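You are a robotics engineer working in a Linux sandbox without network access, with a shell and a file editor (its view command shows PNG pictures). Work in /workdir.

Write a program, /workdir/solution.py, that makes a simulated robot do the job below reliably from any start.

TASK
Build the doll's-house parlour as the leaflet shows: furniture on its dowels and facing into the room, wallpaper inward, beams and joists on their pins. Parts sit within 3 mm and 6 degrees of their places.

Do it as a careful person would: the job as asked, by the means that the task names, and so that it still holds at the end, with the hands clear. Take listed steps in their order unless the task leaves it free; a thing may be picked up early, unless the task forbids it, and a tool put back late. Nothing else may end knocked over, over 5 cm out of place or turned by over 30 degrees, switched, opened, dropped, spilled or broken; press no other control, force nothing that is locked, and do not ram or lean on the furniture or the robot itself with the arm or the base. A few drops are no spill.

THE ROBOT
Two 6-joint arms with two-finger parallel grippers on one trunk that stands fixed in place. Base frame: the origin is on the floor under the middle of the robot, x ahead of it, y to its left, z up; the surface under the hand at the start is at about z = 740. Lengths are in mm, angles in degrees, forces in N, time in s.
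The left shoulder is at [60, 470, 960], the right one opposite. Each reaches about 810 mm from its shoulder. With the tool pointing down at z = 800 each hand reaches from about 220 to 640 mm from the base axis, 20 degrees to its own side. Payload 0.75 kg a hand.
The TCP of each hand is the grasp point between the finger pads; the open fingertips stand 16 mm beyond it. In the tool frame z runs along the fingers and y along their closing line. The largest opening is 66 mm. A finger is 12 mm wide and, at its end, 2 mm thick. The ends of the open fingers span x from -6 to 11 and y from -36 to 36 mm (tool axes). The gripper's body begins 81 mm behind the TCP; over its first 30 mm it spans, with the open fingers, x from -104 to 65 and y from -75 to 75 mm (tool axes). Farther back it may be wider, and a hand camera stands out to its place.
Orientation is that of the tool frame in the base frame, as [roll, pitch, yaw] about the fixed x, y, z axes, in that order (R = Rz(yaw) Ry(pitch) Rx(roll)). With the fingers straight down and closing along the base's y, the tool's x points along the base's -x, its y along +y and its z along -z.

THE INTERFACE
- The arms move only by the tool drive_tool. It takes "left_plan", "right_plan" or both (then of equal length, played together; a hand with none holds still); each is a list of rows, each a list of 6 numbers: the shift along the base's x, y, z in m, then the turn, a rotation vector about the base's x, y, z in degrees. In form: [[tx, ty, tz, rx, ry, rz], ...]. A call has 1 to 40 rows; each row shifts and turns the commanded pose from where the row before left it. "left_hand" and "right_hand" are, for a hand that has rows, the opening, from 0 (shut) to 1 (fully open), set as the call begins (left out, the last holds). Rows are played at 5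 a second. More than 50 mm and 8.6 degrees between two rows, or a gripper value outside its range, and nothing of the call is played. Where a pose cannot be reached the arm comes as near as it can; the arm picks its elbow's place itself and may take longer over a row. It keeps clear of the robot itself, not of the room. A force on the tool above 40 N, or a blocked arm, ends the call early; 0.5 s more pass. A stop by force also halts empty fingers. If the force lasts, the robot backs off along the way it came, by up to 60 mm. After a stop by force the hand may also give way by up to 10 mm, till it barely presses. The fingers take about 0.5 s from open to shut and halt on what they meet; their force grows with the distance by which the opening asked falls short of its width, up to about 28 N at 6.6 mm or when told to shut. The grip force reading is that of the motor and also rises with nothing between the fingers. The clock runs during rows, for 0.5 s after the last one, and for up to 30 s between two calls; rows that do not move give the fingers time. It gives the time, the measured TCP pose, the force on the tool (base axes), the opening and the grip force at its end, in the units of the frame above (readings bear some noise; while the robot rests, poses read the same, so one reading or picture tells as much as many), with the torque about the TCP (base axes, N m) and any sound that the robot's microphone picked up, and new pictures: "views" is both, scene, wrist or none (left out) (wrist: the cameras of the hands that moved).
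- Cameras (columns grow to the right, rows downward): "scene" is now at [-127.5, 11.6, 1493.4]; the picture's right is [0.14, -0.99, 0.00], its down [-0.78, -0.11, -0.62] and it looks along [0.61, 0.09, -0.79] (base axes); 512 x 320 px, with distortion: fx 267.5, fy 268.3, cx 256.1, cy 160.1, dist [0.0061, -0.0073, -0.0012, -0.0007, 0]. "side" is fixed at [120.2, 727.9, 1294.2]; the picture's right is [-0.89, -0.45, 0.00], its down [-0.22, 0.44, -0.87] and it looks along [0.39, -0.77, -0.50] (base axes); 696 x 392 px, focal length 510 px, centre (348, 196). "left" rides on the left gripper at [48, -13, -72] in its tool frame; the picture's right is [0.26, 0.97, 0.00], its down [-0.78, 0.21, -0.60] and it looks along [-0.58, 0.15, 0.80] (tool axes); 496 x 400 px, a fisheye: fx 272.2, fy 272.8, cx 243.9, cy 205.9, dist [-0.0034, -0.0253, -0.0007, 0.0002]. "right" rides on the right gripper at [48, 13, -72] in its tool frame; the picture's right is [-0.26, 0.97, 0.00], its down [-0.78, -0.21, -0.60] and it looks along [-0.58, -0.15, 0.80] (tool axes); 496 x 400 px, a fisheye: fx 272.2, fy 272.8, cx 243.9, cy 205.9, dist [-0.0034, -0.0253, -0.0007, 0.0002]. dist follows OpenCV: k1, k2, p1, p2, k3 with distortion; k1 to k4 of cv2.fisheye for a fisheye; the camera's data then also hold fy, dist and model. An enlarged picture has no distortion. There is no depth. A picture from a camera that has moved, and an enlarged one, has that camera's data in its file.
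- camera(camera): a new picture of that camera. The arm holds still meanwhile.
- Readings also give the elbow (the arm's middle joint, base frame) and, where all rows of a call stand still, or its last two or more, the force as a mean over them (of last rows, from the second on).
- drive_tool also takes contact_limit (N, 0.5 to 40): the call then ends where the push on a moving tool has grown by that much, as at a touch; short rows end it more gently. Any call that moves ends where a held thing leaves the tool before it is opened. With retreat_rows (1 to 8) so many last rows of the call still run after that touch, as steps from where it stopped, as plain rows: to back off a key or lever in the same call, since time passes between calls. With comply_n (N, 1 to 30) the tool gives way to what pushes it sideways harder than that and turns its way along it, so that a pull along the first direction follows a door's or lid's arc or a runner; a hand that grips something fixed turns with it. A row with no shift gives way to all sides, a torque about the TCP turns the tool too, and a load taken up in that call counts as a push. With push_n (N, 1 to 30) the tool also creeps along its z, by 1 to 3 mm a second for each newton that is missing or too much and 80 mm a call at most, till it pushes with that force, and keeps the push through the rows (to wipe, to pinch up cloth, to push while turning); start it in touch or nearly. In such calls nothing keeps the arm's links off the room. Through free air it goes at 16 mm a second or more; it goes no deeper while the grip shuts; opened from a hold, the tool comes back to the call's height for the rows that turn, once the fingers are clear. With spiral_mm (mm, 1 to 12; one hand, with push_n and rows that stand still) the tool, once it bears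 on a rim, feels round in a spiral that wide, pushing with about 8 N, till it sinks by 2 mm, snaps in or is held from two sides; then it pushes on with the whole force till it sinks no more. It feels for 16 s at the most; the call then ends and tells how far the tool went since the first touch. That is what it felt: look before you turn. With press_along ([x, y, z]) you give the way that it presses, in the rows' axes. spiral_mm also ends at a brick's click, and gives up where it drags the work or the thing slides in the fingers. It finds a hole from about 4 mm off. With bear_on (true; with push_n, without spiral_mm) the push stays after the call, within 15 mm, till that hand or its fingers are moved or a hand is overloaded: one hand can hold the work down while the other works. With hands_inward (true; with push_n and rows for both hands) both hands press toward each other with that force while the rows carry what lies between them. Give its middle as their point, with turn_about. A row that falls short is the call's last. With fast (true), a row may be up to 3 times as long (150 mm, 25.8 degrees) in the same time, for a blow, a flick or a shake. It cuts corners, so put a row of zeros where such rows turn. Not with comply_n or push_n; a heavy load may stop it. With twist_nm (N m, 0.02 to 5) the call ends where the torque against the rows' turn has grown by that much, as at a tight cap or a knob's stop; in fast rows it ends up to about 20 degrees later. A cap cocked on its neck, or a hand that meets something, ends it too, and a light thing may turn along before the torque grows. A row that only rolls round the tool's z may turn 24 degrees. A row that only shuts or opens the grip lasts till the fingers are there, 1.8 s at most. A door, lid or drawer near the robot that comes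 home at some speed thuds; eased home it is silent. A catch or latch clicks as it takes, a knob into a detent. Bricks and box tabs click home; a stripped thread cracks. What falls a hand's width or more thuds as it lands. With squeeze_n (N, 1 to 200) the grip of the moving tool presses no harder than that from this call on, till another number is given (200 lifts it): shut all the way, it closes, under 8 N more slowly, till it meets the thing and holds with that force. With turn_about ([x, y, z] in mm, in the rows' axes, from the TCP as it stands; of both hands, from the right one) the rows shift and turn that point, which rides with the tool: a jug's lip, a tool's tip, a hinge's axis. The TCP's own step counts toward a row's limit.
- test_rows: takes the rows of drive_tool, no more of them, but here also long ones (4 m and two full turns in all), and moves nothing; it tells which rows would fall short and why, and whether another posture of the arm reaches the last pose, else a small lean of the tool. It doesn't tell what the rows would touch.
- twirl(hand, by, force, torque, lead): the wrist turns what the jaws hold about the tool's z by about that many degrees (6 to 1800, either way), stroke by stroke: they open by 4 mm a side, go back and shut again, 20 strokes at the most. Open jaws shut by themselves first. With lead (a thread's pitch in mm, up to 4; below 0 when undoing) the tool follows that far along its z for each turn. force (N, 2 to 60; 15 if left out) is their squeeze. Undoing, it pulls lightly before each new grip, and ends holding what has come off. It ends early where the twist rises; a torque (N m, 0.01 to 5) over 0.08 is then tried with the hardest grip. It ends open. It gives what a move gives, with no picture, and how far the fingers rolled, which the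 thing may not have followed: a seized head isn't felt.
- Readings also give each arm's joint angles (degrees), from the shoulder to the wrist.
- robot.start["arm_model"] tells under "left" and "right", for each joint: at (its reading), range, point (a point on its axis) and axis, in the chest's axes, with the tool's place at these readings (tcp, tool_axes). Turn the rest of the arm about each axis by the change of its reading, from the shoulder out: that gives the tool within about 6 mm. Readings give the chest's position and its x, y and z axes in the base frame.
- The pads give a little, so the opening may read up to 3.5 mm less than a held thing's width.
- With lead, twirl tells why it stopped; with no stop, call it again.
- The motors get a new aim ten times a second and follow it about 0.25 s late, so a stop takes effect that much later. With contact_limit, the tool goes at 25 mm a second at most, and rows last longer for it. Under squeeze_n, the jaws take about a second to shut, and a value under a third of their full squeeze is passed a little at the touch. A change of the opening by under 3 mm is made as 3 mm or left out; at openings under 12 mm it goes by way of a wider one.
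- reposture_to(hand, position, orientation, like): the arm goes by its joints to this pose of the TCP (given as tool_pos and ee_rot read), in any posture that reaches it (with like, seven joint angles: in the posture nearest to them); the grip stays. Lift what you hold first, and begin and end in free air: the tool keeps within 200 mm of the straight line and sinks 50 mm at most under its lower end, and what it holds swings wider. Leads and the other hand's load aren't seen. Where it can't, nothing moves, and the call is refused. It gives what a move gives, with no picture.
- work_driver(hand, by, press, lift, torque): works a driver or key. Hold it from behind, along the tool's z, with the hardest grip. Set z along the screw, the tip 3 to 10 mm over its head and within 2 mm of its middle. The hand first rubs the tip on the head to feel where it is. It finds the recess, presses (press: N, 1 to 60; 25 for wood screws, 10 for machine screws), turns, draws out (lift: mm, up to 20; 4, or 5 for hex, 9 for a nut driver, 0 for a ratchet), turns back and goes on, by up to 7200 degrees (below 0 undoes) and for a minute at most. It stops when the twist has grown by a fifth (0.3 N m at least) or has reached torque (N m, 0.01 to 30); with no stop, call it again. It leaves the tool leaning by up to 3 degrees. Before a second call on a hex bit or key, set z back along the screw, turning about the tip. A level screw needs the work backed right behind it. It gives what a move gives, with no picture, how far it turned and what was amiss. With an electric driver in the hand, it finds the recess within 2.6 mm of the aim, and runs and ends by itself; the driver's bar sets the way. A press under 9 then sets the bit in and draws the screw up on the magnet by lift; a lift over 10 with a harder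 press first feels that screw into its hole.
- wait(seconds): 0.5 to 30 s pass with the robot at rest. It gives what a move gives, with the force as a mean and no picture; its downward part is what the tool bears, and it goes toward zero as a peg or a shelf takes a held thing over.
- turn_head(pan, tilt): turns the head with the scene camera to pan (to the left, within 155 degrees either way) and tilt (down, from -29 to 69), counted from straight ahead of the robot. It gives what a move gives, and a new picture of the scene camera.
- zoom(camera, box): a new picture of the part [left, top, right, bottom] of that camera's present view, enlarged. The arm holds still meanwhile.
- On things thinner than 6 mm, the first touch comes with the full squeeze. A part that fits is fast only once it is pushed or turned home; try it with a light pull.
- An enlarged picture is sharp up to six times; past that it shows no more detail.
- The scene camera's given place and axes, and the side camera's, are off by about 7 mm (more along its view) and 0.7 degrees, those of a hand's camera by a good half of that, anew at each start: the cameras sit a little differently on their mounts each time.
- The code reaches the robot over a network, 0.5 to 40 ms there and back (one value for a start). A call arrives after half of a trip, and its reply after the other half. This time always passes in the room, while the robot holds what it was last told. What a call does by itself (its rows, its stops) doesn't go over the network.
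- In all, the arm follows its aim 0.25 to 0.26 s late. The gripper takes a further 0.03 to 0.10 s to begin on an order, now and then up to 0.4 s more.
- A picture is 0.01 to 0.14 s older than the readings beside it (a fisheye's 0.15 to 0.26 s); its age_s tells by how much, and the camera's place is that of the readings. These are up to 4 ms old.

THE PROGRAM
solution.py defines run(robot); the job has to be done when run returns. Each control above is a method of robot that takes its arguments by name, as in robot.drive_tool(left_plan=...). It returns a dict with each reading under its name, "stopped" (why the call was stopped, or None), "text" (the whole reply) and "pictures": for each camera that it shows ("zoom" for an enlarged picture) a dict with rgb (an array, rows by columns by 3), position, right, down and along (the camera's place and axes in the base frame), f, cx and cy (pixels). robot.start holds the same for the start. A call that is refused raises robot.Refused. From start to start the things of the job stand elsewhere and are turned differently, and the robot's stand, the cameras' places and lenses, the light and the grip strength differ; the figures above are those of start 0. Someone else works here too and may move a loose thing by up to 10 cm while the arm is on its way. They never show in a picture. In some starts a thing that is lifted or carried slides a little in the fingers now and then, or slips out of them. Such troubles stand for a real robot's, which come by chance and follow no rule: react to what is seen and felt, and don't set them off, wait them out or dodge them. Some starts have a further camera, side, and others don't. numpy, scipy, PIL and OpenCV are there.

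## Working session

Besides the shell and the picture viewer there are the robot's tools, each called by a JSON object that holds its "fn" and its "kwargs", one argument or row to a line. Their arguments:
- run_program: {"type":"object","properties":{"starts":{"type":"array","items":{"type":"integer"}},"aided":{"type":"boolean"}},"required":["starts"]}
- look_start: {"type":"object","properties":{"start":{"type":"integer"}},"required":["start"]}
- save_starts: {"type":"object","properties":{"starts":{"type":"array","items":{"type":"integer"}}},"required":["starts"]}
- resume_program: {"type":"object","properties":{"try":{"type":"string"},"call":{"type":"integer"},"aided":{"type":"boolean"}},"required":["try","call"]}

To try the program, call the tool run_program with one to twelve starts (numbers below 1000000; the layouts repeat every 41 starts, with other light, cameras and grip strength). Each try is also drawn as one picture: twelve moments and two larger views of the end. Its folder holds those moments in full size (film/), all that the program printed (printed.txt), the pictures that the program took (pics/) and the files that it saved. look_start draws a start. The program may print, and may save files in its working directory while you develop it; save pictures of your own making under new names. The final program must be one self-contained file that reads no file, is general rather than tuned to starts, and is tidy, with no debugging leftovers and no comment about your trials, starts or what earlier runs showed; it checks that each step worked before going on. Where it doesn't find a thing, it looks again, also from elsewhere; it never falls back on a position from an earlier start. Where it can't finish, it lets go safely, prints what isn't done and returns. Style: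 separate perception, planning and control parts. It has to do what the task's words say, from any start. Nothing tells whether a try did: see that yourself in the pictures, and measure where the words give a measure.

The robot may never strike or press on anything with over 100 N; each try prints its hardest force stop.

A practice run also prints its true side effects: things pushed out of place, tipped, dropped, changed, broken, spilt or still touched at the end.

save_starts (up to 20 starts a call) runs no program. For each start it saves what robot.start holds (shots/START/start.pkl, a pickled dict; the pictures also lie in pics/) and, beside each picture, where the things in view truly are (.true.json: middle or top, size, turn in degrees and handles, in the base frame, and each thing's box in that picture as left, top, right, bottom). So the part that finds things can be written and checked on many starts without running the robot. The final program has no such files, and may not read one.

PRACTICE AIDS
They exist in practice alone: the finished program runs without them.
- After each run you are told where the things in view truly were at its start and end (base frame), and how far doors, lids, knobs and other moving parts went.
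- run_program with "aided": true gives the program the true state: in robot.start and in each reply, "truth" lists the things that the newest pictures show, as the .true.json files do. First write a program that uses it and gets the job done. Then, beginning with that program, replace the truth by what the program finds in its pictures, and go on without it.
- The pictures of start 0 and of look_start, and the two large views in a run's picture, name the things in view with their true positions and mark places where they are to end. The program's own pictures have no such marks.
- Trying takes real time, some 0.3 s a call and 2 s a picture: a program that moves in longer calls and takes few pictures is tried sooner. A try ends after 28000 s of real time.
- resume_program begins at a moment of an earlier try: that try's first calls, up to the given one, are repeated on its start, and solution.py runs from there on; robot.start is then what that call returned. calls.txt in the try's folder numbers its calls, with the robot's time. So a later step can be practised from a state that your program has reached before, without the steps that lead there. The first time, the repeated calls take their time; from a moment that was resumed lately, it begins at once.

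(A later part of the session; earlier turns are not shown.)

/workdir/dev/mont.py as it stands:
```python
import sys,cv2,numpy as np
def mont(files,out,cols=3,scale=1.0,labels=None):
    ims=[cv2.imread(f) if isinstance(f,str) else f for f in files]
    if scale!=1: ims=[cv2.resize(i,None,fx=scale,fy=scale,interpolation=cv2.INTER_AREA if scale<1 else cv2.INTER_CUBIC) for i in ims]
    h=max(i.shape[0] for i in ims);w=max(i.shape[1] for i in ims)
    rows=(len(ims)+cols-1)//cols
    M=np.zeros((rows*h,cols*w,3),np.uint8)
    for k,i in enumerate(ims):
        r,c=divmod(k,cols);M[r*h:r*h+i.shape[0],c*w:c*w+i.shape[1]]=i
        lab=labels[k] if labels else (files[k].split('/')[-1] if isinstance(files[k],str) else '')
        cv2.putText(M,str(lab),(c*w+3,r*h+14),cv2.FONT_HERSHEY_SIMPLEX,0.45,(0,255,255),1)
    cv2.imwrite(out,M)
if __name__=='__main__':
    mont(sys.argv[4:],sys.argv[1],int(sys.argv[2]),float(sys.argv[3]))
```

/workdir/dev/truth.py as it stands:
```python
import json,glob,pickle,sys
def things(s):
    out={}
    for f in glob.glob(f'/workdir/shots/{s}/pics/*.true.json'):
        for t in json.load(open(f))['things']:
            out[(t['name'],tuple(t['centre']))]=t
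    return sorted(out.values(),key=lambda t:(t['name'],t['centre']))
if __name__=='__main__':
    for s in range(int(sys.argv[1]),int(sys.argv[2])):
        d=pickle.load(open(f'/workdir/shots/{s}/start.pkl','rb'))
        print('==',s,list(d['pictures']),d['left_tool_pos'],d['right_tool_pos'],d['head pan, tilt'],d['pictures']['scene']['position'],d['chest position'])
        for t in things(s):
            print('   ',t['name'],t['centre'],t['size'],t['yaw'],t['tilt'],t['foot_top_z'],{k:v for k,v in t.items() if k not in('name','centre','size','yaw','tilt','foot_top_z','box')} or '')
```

```bash
cd /workdir; cat dev/w3.py; cat dev/lib.py; cat dev/x9.py; cat dev/x6.py
```

```text
from lib import *
import pickle
from multiprocessing import Pool
rows=pickle.load(open('falls.pkl','rb'))
def mkview(d):
    v=View.__new__(View);v.__dict__.update(d);v.rgb=np.float32(v.rgb)
    T={'f':FINGER_MASKS,'p':PALM_MASKS,'l':LINK_MASKS};v.masks=[Body('m',T[a][b],P) for (a,b),P in d['masks']];return v
def get(f):
    r=pickle.load(open(f,'rb'));steps=leaflet_steps();B=unpack(r['state'],None,steps)
    return r,B,steps,[mkview(v) for v in r['views']],r['close'] and mkview(r['close'])
def err(kind,at,t): return '%s tilt %.0f/%d yaw %.0f/%d'%((apply(at,SHAPES[kind].middle)-t['centre']).round(),lean_of(at),t['tilt'],yaw_of(at),t['yaw'])
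def one(k):
    r,B,steps,views,close=get(rows[k]);kind,t=r['kind'],r['truth']
    if t['centre'][2]<-100: return ''
    t0=time.time();ground=B.world.besides();ev=[Evidence(v,ground) for v in views]
    spots=sorted([(*s,e) for e in ev for s in e.spots(SHAPES[kind],2)],key=lambda s:-s[0]);out='%d %s spots %s t%.1f\n'%(k,kind,[('%.2f'%s[0],int(np.linalg.norm((s[1]-t['centre'])[:2]))) for s in spots[:4]],time.time()-t0)
    t0=time.time();g=wall_guesses(kind,[Evidence(close,ground)],spots[0][1],ground)
    for s,at in g[:2]: out+='    %.3f %s\n'%(s,err(kind,at,t))
    return out+'    t%.1f'%(time.time()-t0)
if __name__=='__main__':
    with Pool(2) as P:
        for o in P.imap(one,[int(a) for a in sys.argv[1:]] or range(len(rows))): print(o.replace('\n    t',' t'))
import sys,glob,pickle,time,os,json
sys.path.insert(0,'/workdir/dev')
for _f in sorted(glob.glob('/workdir/src/*.py')): exec(compile(open(_f).read(),_f,'exec'))
exec(os.environ.get('SET',''))
from mont import mont
from truth import things
np.set_printoptions(precision=2,suppress=True,linewidth=170)
def origin(s):
    w=[t for t in things(s) if 'post' in t['name']]
    return pose((w[0]['centre'][0]+145,w[0]['centre'][1]-194,750))
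def start(s): return pickle.load(open(f'/workdir/shots/{s}/start.pkl','rb'))
def draw(view,outs,scale=2):
    im=cv2.resize(view.rgb[...,::-1].clip(0,255).astype(np.uint8),None,fx=scale,fy=scale,interpolation=cv2.INTER_CUBIC)
    for o in outs:
        if not len(o): continue
        o.search(4);pl,su=o.match(np.zeros(len(o)),0.8)
        for q,s in zip(o.pixels,su):
            cv2.circle(im,tuple(np.rint(((q+.5)*scale-.5)*4).astype(int)),3,(0,255,0) if s>0.08 else (0,0,255),-1,cv2.LINE_AA,2)
    return im
gam=lambda im:(255*(im/255.)**0.6).astype(np.uint8)
KINDS={'fireplace':'fireplace','dresser':'dresser','clock':'clock','armchair':'armchair','table':'table','post':'post','long wall':'long wall','door':'door wall','window':'window wall','beam':'beam','joist':'joist'}
def pointing(az,tilt,roll=0): return turn(az*Z)@turn(-tilt*Y)@np.diag([-1.,1,-1])@turn(roll*Z)
class FakeHand:
    def __init__(s,n):
        s.name,s.side,s.opening=n,SIDES[n],66;s.q=backward(s.side,pose((330,480*s.side,1040),pointing(0,0)))
def fake_world(s):
    K=origin(s);w=World(K,[FakeHand(n) for n in SIDES])
    for t in things(s):
        k=next(v for n,v in KINDS.items() if n in t['name']);R=turn(t['yaw']*Z)
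        w.parts.append(Part(k,pose(np.array(t['centre'])-K[:3,3]-R@SHAPES[k].middle,R)))
    return w
def gdesc(h,P=np.eye(4)):
    T=P@h.grasp;z=T[:3,2];return '%s w%.0f at%s tilt%.0f az%.0f'%(h.hand.name[0],h.width,apply(h.grasp,PAD).round().astype(int),np.degrees(np.arccos(-z[2])),np.degrees(np.arctan2(z[1],z[0])))
exec(open('/workdir/dev/state.py').read())
def load(run,call=None):
    run=glob.glob('/workdir/runs/%03d_*'%run)[0];call=call or max(int(f[:-4]) for f in os.listdir(run+'/st'));steps=leaflet_steps()
    return unpack(pickle.load(open('%s/st/%d.pkl'%(run,call),'rb')),None,steps),steps

# ---------------- drop test: posts and walls only, walls let go in travel ----------------
os.makedirs('fall',exist_ok=True);_D={'left':{},'n':0,'rng':None,'armed':False}
class Dropped(Trouble): pass
_tv=Mover.travel
def _travel(s,hand,tool,*a,**k):
    p=s.world.load(hand);rng=_D['rng']
    if p and _D['left'].get(p.name,0)>0 and (_D['left'][p.name]==NDROP or rng.random()<0.6):
        route=s._route(hand,tool)
        if route:
            way=route[0];n=int(rng.integers(2,max(len(way)-2,3)));_D['left'][p.name]-=1
            hand.follow(s._readings(hand,way[:n]));log('DROP',p.name,'row',n,'of',len(way),'from',p.middle.round(),'lean %.0f'%lean_of(p.pose))
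            hand.follow(s._readings(hand,way[n:n+3]),opening=16);s.open_to(hand,16);s.open_to(hand,0)
            raise Dropped('dropped')
    return _tv(s,hand,tool,*a,**k)
Mover.travel=_travel
def _truewall(kind):
    bp=_S['B'].world.bench.pose
    for c in range(_S['calls'],_S['calls']-5,-1):
        for t in _S['truth'].get(c,[]):
            if _kind(t)==kind: return dict(centre=apply(bp,t['centre']-_S['O']),yaw=t['yaw'],tilt=t['tilt'])
def _fm(s,views):
    miss=[k for k in s.missing() if k in WALLS]
    if not miss or 'B' not in _S or _D['rng'] is None: return
    t=_truewall(miss[0]);d=pack(_S['B'],_S['steps']);_D['n']+=1
    close=_vd(s.eyes.from_head(t['centre']+np.array(brick(*[both(SHAPES[miss[0]].radius)]*3)))) if t and not views[0].fisheye else None
    pickle.dump(dict(state=d,views=[_vd(v) for v in views],close=close,kind=miss[0],truth=t,call=_S['calls']),open('fall/%02d.pkl'%_D['n'],'wb'))
    log('FALL#%d'%_D['n'],miss,t,'fisheye' if views[0].fisheye else '')
_wrap(Finder,'find_missing',None,_fm)
NDROP=2
def run(robot):
    steps=_S['steps']=leaflet_steps();B=None;out=[]
    try:
        B=_S['B']=resumed(Link(robot),steps)
        if B is None: B=_S['B']=set_up(robot);B.prepare();B._slide(B.planner.handy_draw());_D['left']=dict.fromkeys(WALLS,NDROP)
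        B._assemble(steps[2:3])
        _D['rng']=np.random.default_rng(int(abs(B.world.reckoning.kit[:3,3].sum())*1000))
        for step in steps[3:5]:
            for place in step:
                fails=drops=0
                while fails<3:
                    try: B._review()
                    except MISHAPS as m: print('review',m)
                    if place.part: break
                    try: B._fill(place,step,False)
                    except Dropped: drops+=1
                    except MISHAPS as m: fails+=1;print(place.kind[:4],str(m)[:50])
                out.append('%s d%d %s'%(place.kind[:4],drops,'ok' if place.part else 'FAIL'))
                B._free_hands()
    except Trouble as t: print('Stopped:',t)
    except Exception: log(traceback.format_exc());print('CRASH',traceback.format_exc()[-150:])
    if B: dump();B.mover.make_way()
    print(out,'c%d cpu %.0f wall %.0f'%(_S['calls'],time.process_time(),time.time()-_T0))

def run(robot):
    steps=_S['steps']=leaflet_steps();B=None
    try:
        B=_S['B']=resumed(Link(robot),steps)
        if B is None: B=_S['B']=set_up(robot);B.prepare()
        elif not B.world.bench.pose[:3,3].any(): B.eyes.calibrate_head()
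        B.build(steps)
    except Trouble as t: print('Stopped:',t)
    except Exception: log(traceback.format_exc());print('CRASH',traceback.format_exc()[-150:])
    if B: dump();B.withdraw()
    print([p.kind for s in steps for p in s if not p.part],'c%d cpu %.0f wall %.0f'%(_S['calls'],time.process_time(),time.time()-_T0))
```

```bash
cd /workdir; cat src/33_plans.py
```

```text
# ======================================================================================
# Planning: which hand holds a part how, and where the hands meet and look from
# ======================================================================================

STAND_OFF, LIFT, HOVER = 34.0, 28.0, 5.0
# Where the arms reach the back of the room at ease, and how far the mat can come before it catches on the bench's edge.
HANDY_DISTANCE, LONGEST_DRAW = 470.0, 86.0


def strain(side, q, bend, leeway=0.0):
    """A cost for postures near the arm's limits, infinite beyond them. A nearly straight arm is very unsteady."""
    room = np.minimum(q - bend - JOINT_LOW, JOINT_HIGH - q + bend)
    room[..., 2] = np.minimum(q[..., 2] - JOINT_LOW[2], room[..., 2] - 8)
    cost = (np.maximum(1 - room / (10, 9, 30, 20, 18, 20), 0) ** 2 * (4, 4, 16, 4, 4, 4)).sum(-1)
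    return np.where((room + leeway > (2, 0.8, 1.5, 4, 3, 4)).all(-1), cost, np.inf)


def crowding(clearance, least=2.2, leeway=0.0):
    return np.where(clearance + leeway > least, 5 * np.maximum(1 - (clearance - least) / 8, 0) ** 2, np.inf)


def varied(poses, cost, count, apart=9.0):
    """Indices of cheap poses that differ from each other."""
    marks = np.c_[poses[:, :3, 3], 28 * poses[:, :3, 2], 10 * poses[:, :3, 0]]
    cost, chosen = cost.copy(), []
    while len(chosen) < count and np.isfinite(cost.min()):
        chosen.append(cost.argmin())
        distance = np.linalg.norm(marks - marks[chosen[-1]], axis=1)
        cost += np.where(distance < apart, np.inf, 0.5 * np.exp(-distance / 18))
    return np.array(chosen, int)


def blindness(side, tools, head, foot):
    """A cost for tool poses at which a hand's camera looks away from the floor, the more if the hand hides a foot from the head."""
    blind = np.clip(1.1 + 2 * tools[:, 2, :3] @ (-0.58, 0.15 * side, 0.8), 0, 1)
    off_sight = np.linalg.norm(np.cross(tools[:, :3, 3] - 110 * tools[:, :3, 2] - foot, unit(head - foot)), axis=1)
    return blind * (1 + 2.5 * np.clip((120 - off_sight) / 50, 0, 1))


def taking(tools):
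    """The stations, as (tool poses, play of the fingers), of picking a part up."""
    return ([(tools @ pose(-back * Z), PLAY) for back in (0, 14, STAND_OFF)]
            + [(pose(14 * Z) @ tools, 0), (pose(LIFT * Z) @ tools @ pose(-4 * Z), 0)])


def leaving(tools, early, top):
    """The stations of lowering a part from top to early above its seat, and letting it go."""
    return ([(pose((early + up) * Z) @ tools @ pose(-back * Z), 7) for up, back in ((0, 0), (1, 14), (3, 28))]
            + [(pose(rise * Z) @ tools, 0) for rise in ((early + top) / 2, top)])


class Landing:
    """How a held part is set in a place: its final pose, and how far above that it is let go."""

    def __init__(self, cost, place, seat, early):
        self.cost, self.seat, self.early, self.entry, self.aside = cost, seat, early, place.entry, place.aside

    def height_of(self, part):
        return part.pose[2, 3] - self.seat[2, 3]

    def at(self, height):
        """The part's pose on its way in, some way short of its seat."""
        steering = np.interp(height, self.entry * np.array([0.2, 0.4, 0.85, 0.95]), (0, 1, 1, 0))
        return shifted(self.seat, height * Z + steering * self.aside)


class Plan:
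    """The holds that take a part to a place, and its poses where they change."""

    def __init__(self, cost, place, holds, meetings=()):
        self.cost, self.place, self.holds, self.meetings = cost, place, holds, meetings


class Planner:
    def __init__(self, world):
        self.world, self.failures = world, {hand: [] for hand in world.hands}

    def _wariness(self, hand, tools):
        """A cost for tool poses like those at which a hand has failed before."""
        return sum(5 * np.exp(-np.linalg.norm((tools - failed)[:, :3] * (0, 40, 60, 1), axis=(1, 2)) / 25)
                   for failed in self.failures[hand])

    def obstacles(self, ignore=(), arm=None):
        """The fixtures and the parts but for some, the room, and maybe an arm."""
        groups = [(thing.shape.blocks, thing.pose) for thing in self.world.besides(*ignore)]
        groups += [(corners, self.world.bench.pose @ at) for corners, at in SURROUNDINGS]
        groups.append((TRUNK, inverse(self.world.reckoning.kit)))
        if arm:
            links = self.world.links(arm)
            groups += [(hand_blocks(arm.side, arm.opening), links[5]), (FOREARM, links[2]), (UPPER_LINK, links[1])]
        return Obstacles(groups)

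    def space(self, hand, obstacles=None, opening=None):
        """The room for a hand, by default as things stand now."""
        world, load = self.world, self.world.load(hand)
        bend, shift = world.reckoning.errors(hand.side, hand.q)
        carried = apply(inverse(load.hold.grasp), load.shape.blocks) if load and obstacles is None else None
        return Space(hand.side, shifted(world.reckoning.kit, -shift), bend,
                     obstacles or self.obstacles([load], world.other(hand)),
                     hand.opening if opening is None else opening, carried)

    def comfortable(self, hand, tool):
        space = self.space(hand)
        return strain(hand.side, space.joints(tool), space.bend) < 3

    def _rate(self, hand, obstacles, widths, stations):
        """The cost of each of some ways for a hand, given their stations."""
        space, cost, postures = self.space(hand, obstacles), np.zeros(len(widths)), []
        leeway = 1.3 if self.world.load(hand) and len(widths) < 25 else 0.0
        for tools, _ in stations:
            alive, q = np.isfinite(cost), np.zeros((len(widths), 6))
            q[alive] = space.joints(tools[alive])
            postures.append(q)
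            cost[alive] = np.maximum(cost[alive], strain(hand.side, q[alive], space.bend, leeway))
            cost[np.abs(q - postures[0]).max(1) > 70] = np.inf
        clear = np.full(len(widths), 10.0)
        for width, (q, (_, play)) in itertools.product(np.unique(widths), zip(postures, stations)):
            chosen = np.flatnonzero((widths == width) & np.isfinite(cost) & (clear > 2 - leeway))
            if len(chosen):
                space.pieces = hand_pieces(hand.side, min(width + play, FULL_OPENING))
                clear[chosen] = np.minimum(clear[chosen], space.clearance(q[chosen], 10))
        return cost + crowding(clear, leeway=leeway)

    def picking(self, hand, part):
        """The cost of each grasp for picking a part up where it is."""
        grasps = GRASPS[part.name]
        tools = part.pose @ grasps.poses
        cost = self._rate(hand, self.obstacles([part]), grasps.width, taking(tools)) + self._wariness(hand, tools)
        return cost + 0.6 * grasps.cost + 0.012 * np.linalg.norm(grasps.poses[:, :3, 3] - part.shape.middle, axis=1)

    def scooping(self, hand, part):
        """The few cheapest (cost, hold) by which a hand can scoop up a wall. The lower finger may graze the ground."""
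        scoops = SCOOPS[part.name]
        tools = part.pose @ scoops.approaches
        stations = [(tools @ pose(-back * Z), 0) for back in (4, 14, STAND_OFF)] + [(pose(up * Z) @ tools, 0) for up in (30, 90)]
        cost = self._rate(hand, self.obstacles([part]), np.full(len(tools), SCOOP_GAPE), stations)
        cost += scoops.cost + self._wariness(hand, tools)
        return [(cost[k], Hold(hand, scoops.poses[k], 4, scoops.weakness[k], scoops.approaches[k])) for k in varied(tools, cost, 6, 20)]

    def setting(self, hand, part, place, grasps, widths):
        """For grasps on a part: the cost of setting it in its place, and how early it is let go."""
        obstacles, top, tools = self.obstacles([part]), place.entry + HOVER + 6, place.pose @ grasps
        cost, early = np.full(len(grasps), np.inf), np.zeros(len(grasps))
        for height in np.unique(place.early * np.array([0, 0.35, 0.65, 1])):
            extra = height and 2 + 2 * height / place.early
            k = np.flatnonzero(cost > extra + 1)
            rated = extra + self._rate(hand, obstacles, widths[k], leaving(tools[k], height, top))
            early[k[rated < cost[k]]], cost[k] = height, np.minimum(cost[k], rated)
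        pads = (grasps @ np.r_[PAD, 1])[:, :3]
        levers = np.linalg.norm(np.cross(pads * (1, 1, 0), Z) * grasps[:, :3, 1], axis=1)
        cost += 0.035 * levers + 0.008 * np.linalg.norm(pads - part.shape.middle, axis=1) + 0.02 * pads[:, 2]
        cost += blindness(hand.side, tools, apply(inverse(self.world.reckoning.kit), HEAD), place.pose[:3, 3])
        return cost + 1.6 * self._wariness(hand, tools), early

    def _finishing(self, hand, part, place):
        """The cost of each listed grasp for the last stage, with the part turned whichever way suits."""
        grasps = GRASPS[part.name]
        cost = self.setting(hand, part, place, grasps.poses, grasps.width)[0].reshape(-1, grasps.families)
        return np.tile(cost.min(0), len(cost)) + grasps.cost

    def landing(self, part, place):
        """How the hand that holds a part can set it in a place; or None."""
        turns, hold = SYMMETRIES[part.name], part.hold
        cost, early = self.setting(hold.hand, part, place, turns @ hold.grasp, np.full(len(turns), hold.width))
        best = cost.argmin()
        return Landing(cost[best], place, place.pose @ turns[best], early[best]) if np.isfinite(cost[best]) else None

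    def handy_draw(self):
        """How far the mat should be drawn in for the arms to work at ease at the back of the room."""
        draw = (self.world.reckoning.kit @ self.world.bench.pose)[0, 3] - HANDY_DISTANCE
        blocked = any(part.on_bench and part.corners[:, 0].min() < MAT_X[0] for part in self.world.parts)
        return min(draw, LONGEST_DRAW) if draw > 25 and not blocked else 0.0

    def towing(self, hand, M):
        """The best hold on a fixture by which a hand can help to slide the mat by a motion; or None."""
        fixture = POST_RACK if hand.side > 0 else RAILS
        grasps, space = GRASPS[fixture.name], self.space(hand)
        cost = self._rate(hand, self.obstacles([fixture]), grasps.width, taking(grasps.poses)[:3])
        cost += strain(hand.side, space.joints(M @ grasps.poses), space.bend) + grasps.cost + self._wariness(hand, grasps.poses)
        best = cost.argmin()
        return Hold(hand, grasps.poses[best], grasps.width[best], grasps.cost[best]) if np.isfinite(cost[best]) else None

    def way_out(self, part):
        """How far a part has to be lifted to come well clear of what it stands in."""
        rises = np.arange(0, 150, 4)
        clear = self.obstacles([part]).clearance(part.shape.blocks, np.array([shifted(part.pose, r * Z) for r in rises]), 3)
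        rise = rises[np.argmax(clear > 1.5)]
        return rise + 8 * (rise > 0)

    def _fitting(self, giver, taker, grasps, widths):
        """The cost, for lack of room between the hands, of each grasp by which the taker may take over."""
        blocks = hand_blocks(giver.hand.side, giver.opening - 4)
        obstacles = Obstacles([(blocks, giver.grasp), (blocks, giver.grasp @ pose(-25 * Z))])
        clear = np.full(len(grasps), 14.0)
        for width, back in itertools.product(np.unique(widths), (0, 20)):
            chosen = np.flatnonzero((widths == width) & (clear > 4))
            if len(chosen):
                pieces = hand_pieces(taker.side, min(width + PLAY, FULL_OPENING))
                clear[chosen] = np.minimum(clear[chosen], obstacles.clearance(pieces, grasps[chosen] @ pose(-back * Z), 14))
        return crowding(clear, 5) + 1.5 * np.maximum(grasps[:, :3, 2] @ giver.grasp[:3, 2] - 0.1, 0)

    def _chains(self, part, place, picks, ends):
        """Sequences of holds that take a part to its place, cheapest first, as (cost, holds)."""
        grasps, hands = GRASPS[part.name], self.world.hands

        def holds(hand, cost, count):
            return [(cost[k], Hold(hand, grasps.poses[k], grasps.width[k], grasps.cost[k])) for k in varied(grasps.poses, cost, count)]

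        if part.holder:
            firsts, landing = [(part.hold.weakness / 2, part.hold)], self.landing(part, place)
            found = [(landing.cost + part.hold.weakness - 1.5, [part.hold])] if landing else []
        else:
            found = [(cost, [hold]) for hand in hands for cost, hold in holds(hand, picks[hand] + ends[hand], 3)]
            firsts = [entry for hand in hands for entry in holds(hand, picks[hand] + 0.4 * grasps.cost, 14)]
            if part.name in WALLS and lean_of(part.pose) > 40:
                firsts += [entry for hand in hands for entry in self.scooping(hand, part)]
        lasts = {hand: varied(grasps.poses, ends[hand], 400 if part.holder else 90, 4 if part.holder else 7) for hand in hands}

        def extend(cost, chain, chosen, rest, count):
            taker = self.world.other(chain[-1].hand)
            total = np.full(len(grasps.poses), np.inf)
            total[chosen] = cost + 3.5 + rest[chosen] + self._fitting(chain[-1], taker, grasps.poses[chosen], grasps.width[chosen])
            return [(c, chain + [hold]) for c, hold in holds(taker, total, count)]

        def close(cost, chain):
            taker = self.world.other(chain[-1].hand)
            return extend(cost, chain, lasts[taker], ends[taker], 3)

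        found += [entry for cost, hold in firsts for entry in close(cost, [hold])]
        if min([cost for cost, _ in found], default=np.inf) > 11:
            between = varied(grasps.poses, grasps.cost, 250)
            for cost, hold in sorted(firsts, key=lambda entry: entry[0])[:8]:
                if len(lasts[hold.hand]):
                    found += [entry for link in extend(cost, [hold], between, grasps.cost, 30 if part.holder else 8)
                              for entry in close(*link)]
        return sorted(found, key=lambda entry: entry[0])

    def meeting(self, part, giver, taker):
        """A pose of the part, low over the mat, at which one hold can pass to the other; or None."""
        turns = Rotation.random(1500, random_state=0).as_matrix()
        spots = np.array(list(itertools.product((-150, -90), (-90, 0, 90), (110, 170, 240))))
        poses = np.tile(np.eye(4), (len(turns) * len(spots), 1, 1))
        poses[:, :3, :3] = np.repeat(turns, len(spots), 0)
        middle = (giver.grasp[:3, 3] + taker.grasp[:3, 3]) / 2
        poses[:, :3, 3] = np.tile(spots, (len(turns), 1)) - poses[:, :3, :3] @ middle
        obstacles = self.obstacles([part])
        cost, postures = np.tile(spots[:, 2] / 70, len(turns)) + 0.7 * (1 - poses[:, 2, 2]), []
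        for hold, back in itertools.product((giver, taker), (0, STAND_OFF + 15)):
            space = self.space(hold.hand, obstacles, hold.opening)
            q = space.joints(poses @ hold.grasp @ pose(-back * Z))
            cost += strain(hold.hand.side, q, space.bend) + ((q[:, 3] / 150) ** 2 + (q[:, 5] / 190) ** 2 + ((q[:, 4] - 60) / 70) ** 2) / 2
            cost += self._wariness(hold.hand, poses @ hold.grasp)
            postures.append((space, q))
        best = np.argsort(cost)[:400]
        best = best[np.isfinite(cost[best])]
        if not len(best):
            return None
        clear = obstacles.clearance(part.shape.blocks, poses[best], 30)
        for space, q in postures:
            clear = np.minimum(clear, space.clearance(q[best], 30))
        cost = cost[best] + crowding(clear / 3, 6)
        return poses[best[cost.argmin()]] if np.isfinite(cost.min()) else None

    def _parkings(self, part):
        """Free poses on the mat, within reach of both hands, in which a part can rest."""
        shape, turns = part.shape, RESTING_TURNS[part.name]
        turns = turns[(turns[:, 2, 2] > 0.9) | (np.arange(len(turns)) % 3 == 0)]
        obstacles = Obstacles([(thing.shape.blocks, thing.pose) for thing in self.world.besides(part, FIXTURES[0], self.world.bench)])
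        poses = []
        for R, side in itertools.product(turns, (-1, 1)):
            spots = np.array([(x, side * y, 0) for y in range(0, 330, 40) for x in (-140, -160, -120)])
            at = np.array([pose(spot - (R @ shape.middle) * (1, 1, 0) - (shape.points @ R[2]).min() * Z, R) for spot in spots])
            free = (obstacles.clearance(shape.blocks, at, 20) > 18) & ((at[:, 0, :3] @ shape.points.T).min(1) + at[:, 0, 3] > MAT_X[0] + 6)
            poses += list(at[free][[0, 3, 6][:(free.sum() + 2) // 3]][1 if side > 0 else 0:][:2])
        return np.array(poses).reshape(-1, 4, 4)

    def racking(self, part):
        """The cheapest plan that stands a held post or wall in an empty slot of its rack; or None."""
        places = [Place(kind, at, RACK_DEPTHS[kind]) for slot in SLOTS for kind, at in slot
                  if kind == part.name in RACK_DEPTHS and self.world.vacant(at)]
        plans = [self.plan(part, place) for place in places]
        return min((plan for plan in plans if plan and plan.place in places), key=lambda plan: plan.cost, default=None)

    def free_spot(self, part):
        """The nearest clear pose on the mat for a held part, turned only about the upright; or None."""
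        space, turns = self.space(part.holder), [turn(yaw * Z) @ part.pose[:3, :3] for yaw in range(0, 360, 30)]
        poses = np.array([pose((x, y, 0) - (R @ part.shape.middle) * (1, 1, 0) - (part.shape.points @ R[2]).min() * Z, R)
                          for R in turns for x in (-135, -100, -40, 20) for y in range(-360, 361, 40)])
        q = space.joints(pose(15 * Z) @ poses @ part.hold.grasp)
        cost = strain(space.side, q, space.bend) + np.linalg.norm(q - part.holder.q, axis=1) / 50 + crowding(space.clearance(q), 10)
        return poses[cost.argmin()] if np.isfinite(cost.min()) else None

    def _by_parking(self, part, picks, ends):
        """A plan that sets a part down where it can be taken again by a better grasp; or None."""
        grasps, obstacles, poses = GRASPS[part.name], self.obstacles([part]), self._parkings(part)

        def legs(hand, tools, widths, cost, stations):
            rated = self._rate(hand, obstacles, np.tile(widths, len(poses)), stations((poses[:, None] @ tools).reshape(-1, 4, 4)))
            return rated.reshape(len(poses), -1) + cost

        onward, options = 30 + 6.0 * (poses[:, 2, 2] < 0.9) + np.abs(poses[:, 1, 3]) / 30, []
        for hand in self.world.hands:
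            k = varied(grasps.poses, ends[hand], 50, 7)
            if len(k) and len(poses):
                onward = np.minimum(onward, legs(hand, grasps.poses[k], grasps.width[k], ends[hand][k] + 0.6 * grasps.cost[k], taking).min(1))
        for hand in [part.holder] if part.holder else self.world.hands:
            if part.holder:
                k, tools, widths, cost = [0], part.hold.grasp[None], np.array([part.hold.width]), 0
            else:
                k = varied(grasps.poses, picks[hand] + 0.6 * grasps.cost, 40, 7)
                tools, widths, cost = grasps.poses[k], grasps.width[k], (picks[hand] + 0.6 * grasps.cost)[k]
            if len(tools) and len(poses):
                total = legs(hand, tools, widths, cost, lambda at: leaving(at, 0, HOVER + 3)) + onward[:, None] + 5 + 4 * (poses[:, 2, 2, None] < 0.9)
                spot, best = np.unravel_index(total.argmin(), total.shape)
                options.append(Plan(total.min(), Place(part.name, poses[spot], 0), [Hold(hand, tools[best], widths[best], grasps.cost[k[best]])]))
        return min((plan for plan in options if np.isfinite(plan.cost)), key=lambda plan: plan.cost, default=None)

    def plan(self, part, place):
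        """The cheapest workable plan that brings a part to its place, or nearer to that; or None."""
        best, hands = None, self.world.hands
        if part.holder:
            part.hold.weakness = weakness_of(part.name, part.hold.grasp[None], part.hold.width)[0]
        ends = {hand: self._finishing(hand, part, place) for hand in hands}
        picks = {hand: self.picking(hand, part) for hand in hands if not part.holder}
        for cost, holds in self._chains(part, place, picks, ends)[:12]:
            meetings = [self.meeting(part, a, b) for a, b in zip(holds, holds[1:])]
            if all(at is not None for at in meetings):
                best = Plan(cost, place, holds, meetings)
                break
        if best and best.cost < 15:
            return best
        parked = None if part.name in WALLS else self._by_parking(part, picks, ends)
        return min(filter(None, (best, parked)), key=lambda plan: plan.cost, default=None)

    def vantages(self, hand, focus, keep_clear):
        """Some (cost, tool pose) from which a hand's camera looks at a point, clear of the other hand's poses."""
        camera, gaze = np.array([48, -13 * hand.side, -72]), turn((-7 * hand.side, -15, 0))
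        poses = []
        for heading, dip, roll in itertools.product(range(0, 360, 20), (18, 32, 46, 62), (0, -50, 50, -100, 100)):
            R = turn(heading * Z) @ turn((dip - 90) * Y) @ np.diag([-1.0, 1, -1]) @ turn(roll * Z)
            poses += [pose(focus - distance * R[:, 2] - R @ gaze.T @ camera, R @ gaze.T) for distance in (155, 200, 260)]
        poses, other = np.array(poses), self.world.other(hand)
        space = self.space(hand)
        q = space.joints(poses)
        cost = strain(hand.side, q, space.bend) + np.linalg.norm(q - hand.q, axis=1) / 150
        cost[q[:, 2] < 25] = np.inf
        chosen = np.flatnonzero(np.isfinite(cost))
        if len(chosen):
            blocks = hand_blocks(other.side, other.opening + PLAY)
            ahead = Obstacles([(blocks, tool) for tool in keep_clear]).clearance(space.pieces, poses[chosen], 40)
            cost[chosen] += crowding(np.minimum(space.clearance(q[chosen]), ahead - 8) / 3, 6)
        return [(cost[k], poses[k]) for k in varied(poses, cost, 22, 40)]
```

```bash
cd /workdir; cat src/31_grasps.py src/42_moves.py
```

```text
# ======================================================================================
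# Planning: where the parts go, and how they can be held
# ======================================================================================

class Place:
    """Where a part of some kind belongs.

    Entry is how far above its seat it begins to engage, early how far above the seat it may
    be let go (being guided by then), and aside how it is steered round things on its way down.
    """

    def __init__(self, kind, at, entry, early=0, aside=0 * X):
        self.kind, self.pose, self.entry, self.early, self.aside = kind, at, entry, early, aside
        self.part = None

    def suits(self, at, leniency=1.0):
        """Whether a part at some pose lies closely enough."""
        turns, middle = self.pose @ SYMMETRIES[self.kind], SHAPES[self.kind].middle
        angle = min(np.linalg.norm(gap(turned, at)[3:]) for turned in turns) if self.kind != "table" else lean_of(at)
        off = apply(at, middle) - apply(self.pose, middle)
        return np.linalg.norm([*off[:2], max(off[2], 0)]) < 2.6 * leniency and angle < 4.5 * leniency

    def takes(self, part):
        """Count a part as set here, if it suits."""
        if self.suits(part.pose):
            self.part, part.place = part, self
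        return self.part is part


def leaflet_steps():
    """The places, grouped in the steps of the leaflet."""
    def on_dowels(kind, x, y, yaw):
        return Place(kind, upright(x, y, FLOOR_TOP, yaw), 6.5)

    def in_slots(kind, x, y, yaw, aside=0 * X):
        return Place(kind, upright(x, y, FLOOR_TOP, yaw), POST_HEIGHT, 40, aside)

    eaves = FLOOR_TOP + POST_HEIGHT
    return [[on_dowels("fireplace", 52, 0, -90), on_dowels("dresser", 52, 61, -90), on_dowels("clock", 53, -63, -90)],
            [on_dowels("table", -18, 32, -90), on_dowels("armchair", -14, -42, -125)],
            [Place("post", upright(x, y, FLOOR_TOP, -90), 11) for x, y in SOCKETS],
            [in_slots("long wall", 65, 0, -90, 1.8 * X)],
            [in_slots("window wall", 0, 100, 0), in_slots("door wall", 0, -100, 180)],
            [Place("beam", upright(x, 0, eaves, -90), 11, 5) for x in (65, -65)],
            [Place("joist", upright(0, y, eaves + BEAM_HEIGHT, 0), 9.4, 3) for y in (36, -36)]]


PAD_POINTS = np.array([(x, 0, z) for x in np.linspace(-1, 8, 7) for z in np.linspace(-0.5, 13.5, 10)])


class Pinch:
    """A block of a part, in some frame, on whose two faces across one axis the pads can bear."""

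    def __init__(self, axis, xs, ys, zs, frame=None, cost=0.0):
        self.axis, self.spans, self.cost = axis, np.sort([xs, ys, zs], axis=1), cost
        self.frame = np.eye(4) if frame is None else frame
        self.width, self.tiny = np.ptp(self.spans[axis]), np.ptp(self.spans, axis=1).max() < 10

    def weakness(self, tools):
        """For tool poses in the part's frame: a cost for how little of the pads bears, infinite if it is too little."""
        tools, margin = inverse(self.frame) @ tools, 0.3 + 3 * np.eye(3)[self.axis]
        pads = PAD_POINTS @ tools[:, :3, :3].transpose(0, 2, 1) + tools[:, None, :3, 3]
        bears = ((pads > self.spans[:, 0] - margin) & (pads < self.spans[:, 1] + margin)).all(2)
        count = bears.sum(1) + 1e-9
        spread = np.linalg.norm(PAD_POINTS - (bears @ PAD_POINTS / count[:, None])[:, None], axis=2)
        strength = (spread * bears).sum(1) / count
        good = (count > 7.5) & (strength > 1.5) if self.tiny else (count > 13) & (strength > 2.3)
        return np.where(good & (np.abs(tools[:, self.axis, 1]) > 0.97),
                        self.cost + 0.8 * (5 - strength) + 1.5 * (1 - count / len(PAD_POINTS)), np.inf)


def by_faces(xs, ys, zs, axes=(0, 1)):
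    return [Pinch(axis, xs, ys, zs) for axis in axes]


def by_corners(xs, ys, zs):
    """Pinches on two opposite upright edges of a block."""
    angle, half = np.degrees(np.arctan2(np.ptp(ys), np.ptp(xs))), np.hypot(np.ptp(xs), np.ptp(ys)) / 2
    return [Pinch(0, both(half), both(2.5), zs, upright(np.mean(xs), np.mean(ys), 0, yaw), 2.5) for yaw in both(angle)]


def by_pin(x, radius, zs):
    return [Pinch(0, both(radius), both(radius), zs, upright(x, 0, 0, yaw), 3.0) for yaw in range(-45, 46, 15)]


def wall_pinches(half, clear):
    sides = [Pinch(1, (clear * s, half * s), both(2), (0, WALL_HEIGHT)) for s in (-1, 1)]
    return [Pinch(1, both(half), both(2), (90, WALL_HEIGHT))] + sides


PINCHES = {
    "clock": [p for block in ((both(9.9), both(6.8), (64.4, 84.9)), (both(7.4), (-5.2, 6.2), (22, 64.4)))
              for p in by_faces(*block) + by_corners(*block)],
    "fireplace": by_faces(both(26), (-4.9, 8.9), (8.2, 48.2), [0]) + by_corners(both(26), (-4.9, 8.9), (8.2, 48.2))
                 + by_faces(both(28), both(8.95), (48.2, 51.8))
                 + [Pinch(1, (16 * s, 26 * s), (-4.9, 8.9), (8.2, 48.2)) for s in (-1, 1)]
                 + [p for xs in ((-26, -16), (16, 26)) for p in by_corners(xs, (-4.9, 8.9), (8.2, 38.2))],
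    "dresser": [Pinch(0, both(23), (-1.8, 8.9), (36, 79)), Pinch(1, both(23), (-1.8, 8.9), (36, 76)),
                Pinch(1, both(23), (-4.85, 8.9), (76.2, 78.9))] + by_faces(both(23), both(8.9), (0, 36))
               + by_corners(both(23), (-1.8, 8.9), (36, 76)) + by_corners(both(23), both(8.9), (0, 36)),
    "armchair": [Pinch(0, both(16.8), both(15), (0, 27)), Pinch(0, both(16.8), (9.7, 15.3), (20, 43)),
                 Pinch(1, both(16), (9.2, 15.8), (28, 43))],
    "table": [Pinch(0, both(21), both(3), (26, 33)), Pinch(0, both(13.65), both(3), (0, 7.9)),
              Pinch(2, (8, 20), both(8), (26, 33))],
    "post": [Pinch(0, both(8.75), both(8.75), (0, POST_HEIGHT))],
    "long wall": wall_pinches(94.3, 64), "door wall": wall_pinches(59.2, 29), "window wall": wall_pinches(59.2, 29),
    "beam": by_faces((0, 108.8), both(9), (0, BEAM_HEIGHT), (1, 2)) + by_pin(36, 2.35, (BEAM_HEIGHT, BEAM_HEIGHT + 8.8)),
    "joist": by_faces((0, 74), both(6.5), (0, 8.7), (1, 2)),
    "post rack": [Pinch(0, -145 + both(16), 272 + both(96), (1, 14))],
    "rails": [Pinch(1, (-45, 40), y + both(3.9), (1, 7.8)) for y in (-330, -220.3)]}


def weakness_of(kind, tools, width):
    """A cost for each of some grasps of one width, which allows for the part sliding down a little."""
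    def least(poses):
        return np.min([np.full(len(tools), 9)]
                      + [pinch.weakness(turned @ poses) for pinch in PINCHES[kind] if abs(pinch.width - width) < 4.5
                         for turned in (SYMMETRIES[kind] if len(tools) == 1 else [np.eye(4)])], 0)

    return 0.7 * least(tools) + 0.2 * least(pose(5 * Z) @ tools) + 0.1 * least(pose(10 * Z) @ tools)


class Grasps:
    """The ways to hold a kind of part: tool poses in its frame, their widths and a cost for weakness.

    Grasps of one family differ only by a symmetry of the part.
    """

    def __init__(self, kind):
        self.kind, self.own = kind, Obstacles([(SHAPES[kind].blocks, np.eye(4))])
        poses, width, cost = (np.concatenate(c) for c in zip(*map(self._on_block, PINCHES[kind])))
        copies = len(SYMMETRIES[kind])
        self.poses = (SYMMETRIES[kind][:, None] @ poses).reshape(-1, 4, 4)
        self.width, self.cost, self.families = np.tile(width, copies), np.tile(cost, copies), len(poses)

    def _on_block(self, pinch):
        axis, width, tiny = pinch.axis, pinch.width, pinch.tiny
        closing, across = np.eye(3)[axis], np.eye(3)[axis - 1]
        offsets = np.arange(-7.5, 8, 1.25) if tiny else np.array([-7.5, -3.5, 0, 3.5, 7.5])
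        steps = [[span.mean()] if k == axis else span.mean() + offsets if np.ptp(span) <= 13 else
                 np.linspace(*span + (3, -3), int(np.clip(np.ptp(span) / 7, 1, 8)) * 2 - 1) for k, span in enumerate(pinch.spans)]
        turns = [np.c_[np.cross(y, z), y, z] for y in (closing, -closing)
                 for z in [turn(angle * closing) @ across for angle in range(0, 360, 10)]]
        poses = pinch.frame @ np.array([pose(spot - R @ PAD, R) for spot in itertools.product(*steps) for R in turns])
        poses = poses[np.isfinite(pinch.weakness(poses))]
        fingers = hand_pieces(1, width + (3.5 if tiny else 1))[:4]
        palm = np.vstack([hand_pieces(side, 0)[4:] for side in (-1, 1)])
        free = self.own.clearance(palm, poses, 10) > 8
        for nudge in ((1.5, 0, 1.5), (-1.5, 0, 0), (0, 0, -12)):
            free[free] = self.own.clearance(fingers, poses[free] @ pose(np.array(nudge) * (0.6 if tiny else 1)), 1) > 0.2
        return poses[free], np.full(free.sum(), width), weakness_of(self.kind, poses[free], width)


class Scoops:
    """The ways to take a wall that lies flat: one finger slants in under a free edge, and the wall tips up as the
    fingers shut. Approaches are the tool's poses in the wall's frame before that, and poses those after it.
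    """

    def __init__(self, kind):
        half, found = SHAPES[kind].high[0], []
        edges = [(WALL_HEIGHT / 2 * (Z + way * Z), -way * Z, half) for way in (-1, 1)]
        edges += [(WALL_HEIGHT / 2 * Z + way * half * X, -way * X, WALL_HEIGHT / 2) for way in (-1, 1)]
        for (middle, inward, reach), up in itertools.product(edges, (Y, -Y)):
            edge = np.cross(up, inward)
            for along, skew, flip, depth in itertools.product(np.linspace(9 - reach, reach - 9, int(reach / 6)),
                                                              range(-40, 41, 20), (-1, 1), (8, 12)):
                spot, z = middle + along * edge, turn(skew * up) @ inward
                R = np.c_[np.cross(flip * up, z), flip * up, z]
                grasp = pose(spot - R @ (PAD[0], 0, 16 - depth), R)
                found += [(grasp, motion(np.r_[0, 0, 0, slant * edge], spot - 2 * up) @ shifted(grasp, (SCOOP_GAPE / 2 - 5) * up),
                           slant / 12 + abs(skew) / 30 + abs(along) / reach) for slant in (22, 29, 36, 43)]
        poses, approaches, cost = map(np.array, zip(*found))
        weakness = weakness_of(kind, poses, 4)
        self.poses, self.approaches, self.weakness, self.cost = (
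            values[weakness < 6] for values in (poses, approaches, weakness, cost + weakness))


GRASPS, SCOOPS = Book(Grasps), Book(Scoops)


# ======================================================================================
# Control: moves in the kit frame
# ======================================================================================

def rest_pose(side):
    """Where a hand waits, in the base frame: out to its side, pointing down."""
    return pose((330, 480 * side, 1040), np.diag([-1.0, 1, -1]))


class Mover:
    def __init__(self, world, planner, eyes):
        self.world, self.planner, self.eyes = world, planner, eyes

    def _readings(self, hand, tools):
        return [self.world.reckoning.readings(hand.side, tool) for tool in tools]

    def _route(self, hand, tool, opening=None):
        """Tool poses, one a row, that lead round all obstacles, and their clearances; or None."""
        space = self.planner.space(hand, opening=max(hand.opening, opening or 0))
        goal = space.joints(tool)
        if not space.reaches(goal, -1) or space.clearance(goal)[0] < 0.5:
            return None
        found = space.route(space.joints(self.world.tool(hand)), goal)
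        if found is None:
            return None
        way, clear = found
        rows = np.r_[0, np.cumsum(np.maximum(space.strides(way) / pace_for(clear[1:]), np.abs(np.diff(way, axis=0)).max(1) / 9))]
        marks = np.linspace(0, rows[-1], int(rows[-1]) + 2)[1:]
        return space.tools(np.array([np.interp(marks, rows, joint) for joint in way.T]).T), np.interp(marks, rows, clear)

    def travel(self, hand, tool, opening=None, look=False, check=None):
        """Take a hand to a pose. The other hand makes way if it has to.

        Before narrows, and before the end if there is a check to make of the view, it stops to look.
        """
        route, other = self._route(hand, tool, opening), self.world.other(hand)
        if route is None and not self.resting(other):
            self.rest(other)
            route = self._route(hand, tool, opening)
        if route is None:
            raise Trouble(f"no clear way for the {hand.name} hand")
        way, clear = route
        roomy = np.flatnonzero((clear > 17) & (np.linalg.norm(way[:, :3, 3] - tool[:3, 3], axis=1) > (45 if check else 0)))
        if len(roomy) > 3 and (check or clear[roomy[-1]:].min() < 12) and hand in self.eyes.mounts:
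            view = self.eyes.from_hand(hand, hand.follow(self._readings(hand, way[:roomy[-1] + 1]), opening=opening, look=True))
            way = way[roomy[-1] + 1:]
            if check:
                check(view)
        return hand.follow(self._readings(hand, way), opening=opening, look=look)

    def resting(self, hand):
        return np.linalg.norm(gap(hand.read_tool, rest_pose(hand.side))) < 30

    def rest(self, hand):
        """Take an empty hand out to its side, if it has a clear way there."""
        if not self.world.load(hand) and not self.resting(hand):
            route = self._route(hand, inverse(self.world.reckoning.kit) @ rest_pose(hand.side))
            if route:
                hand.follow(self._readings(hand, route[0]))

    def make_way(self):
        for hand in 2 * self.world.hands:
            self.rest(hand)

    def glide(self, hand, *tools, step=5, press=0.0, **options):
        """Go straight from pose to pose, by step mm a row, and then bear down by press mm."""
        way = []
        for start, stop in zip((self.world.tool(hand), *tools), tools):
            count = 1 + int(np.linalg.norm(gap(start, stop) * (1, 1, 1, 2, 2, 2)) / step)
            way += [blend(start, stop, (k + 1) / count) for k in range(count)]
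        depths = np.arange(press, 0, -2.5)[::-1]
        return hand.follow(self._readings(hand, way + way[-1:] * len(depths)), press=np.pad(depths, (len(way), 0)), **options)

    def carry(self, part, at, **options):
        """Glide so that a held part comes to a pose."""
        return self.glide(part.holder, at @ part.hold.grasp, **options)

    def centre(self, part, at, tolerance, **options):
        """Small moves end a little at random, so repeat them till a held part lies over a pose."""
        for _ in range(4):
            if np.linalg.norm(gap(at, part.pose)[:2]) > tolerance:
                self.carry(part, at, **options)

    def circle(self, part, at, radii):
        """Lead a held part twice round a pose, in a level spiral between two radii, and bear down meanwhile."""
        offsets = [radius * turn(45 * k * Z)[0] for k, radius in enumerate(np.linspace(*radii, 16))] + [0 * Z]
        part.holder.follow(self._readings(part.holder, [shifted(at, by) @ part.hold.grasp for by in offsets]), press=5)

    @staticmethod
    def open_to(hand, opening, look=False):
        return hand.follow([], opening=opening, settle=4, look=look)

    def shut(self, hold):
        """Shut the fingers of a hold. Returns whether something of the right width is between them."""
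        for _ in range(2):
            self.open_to(hold.hand, 0)
        return max(hold.width - 5, 0.8) < hold.hand.opening < hold.width + (4.5 if hold.approach is hold.grasp else 12)

    def release(self, hold):
        self.open_to(hold.hand, max(hold.opening - 7, hold.hand.opening + 7))
```

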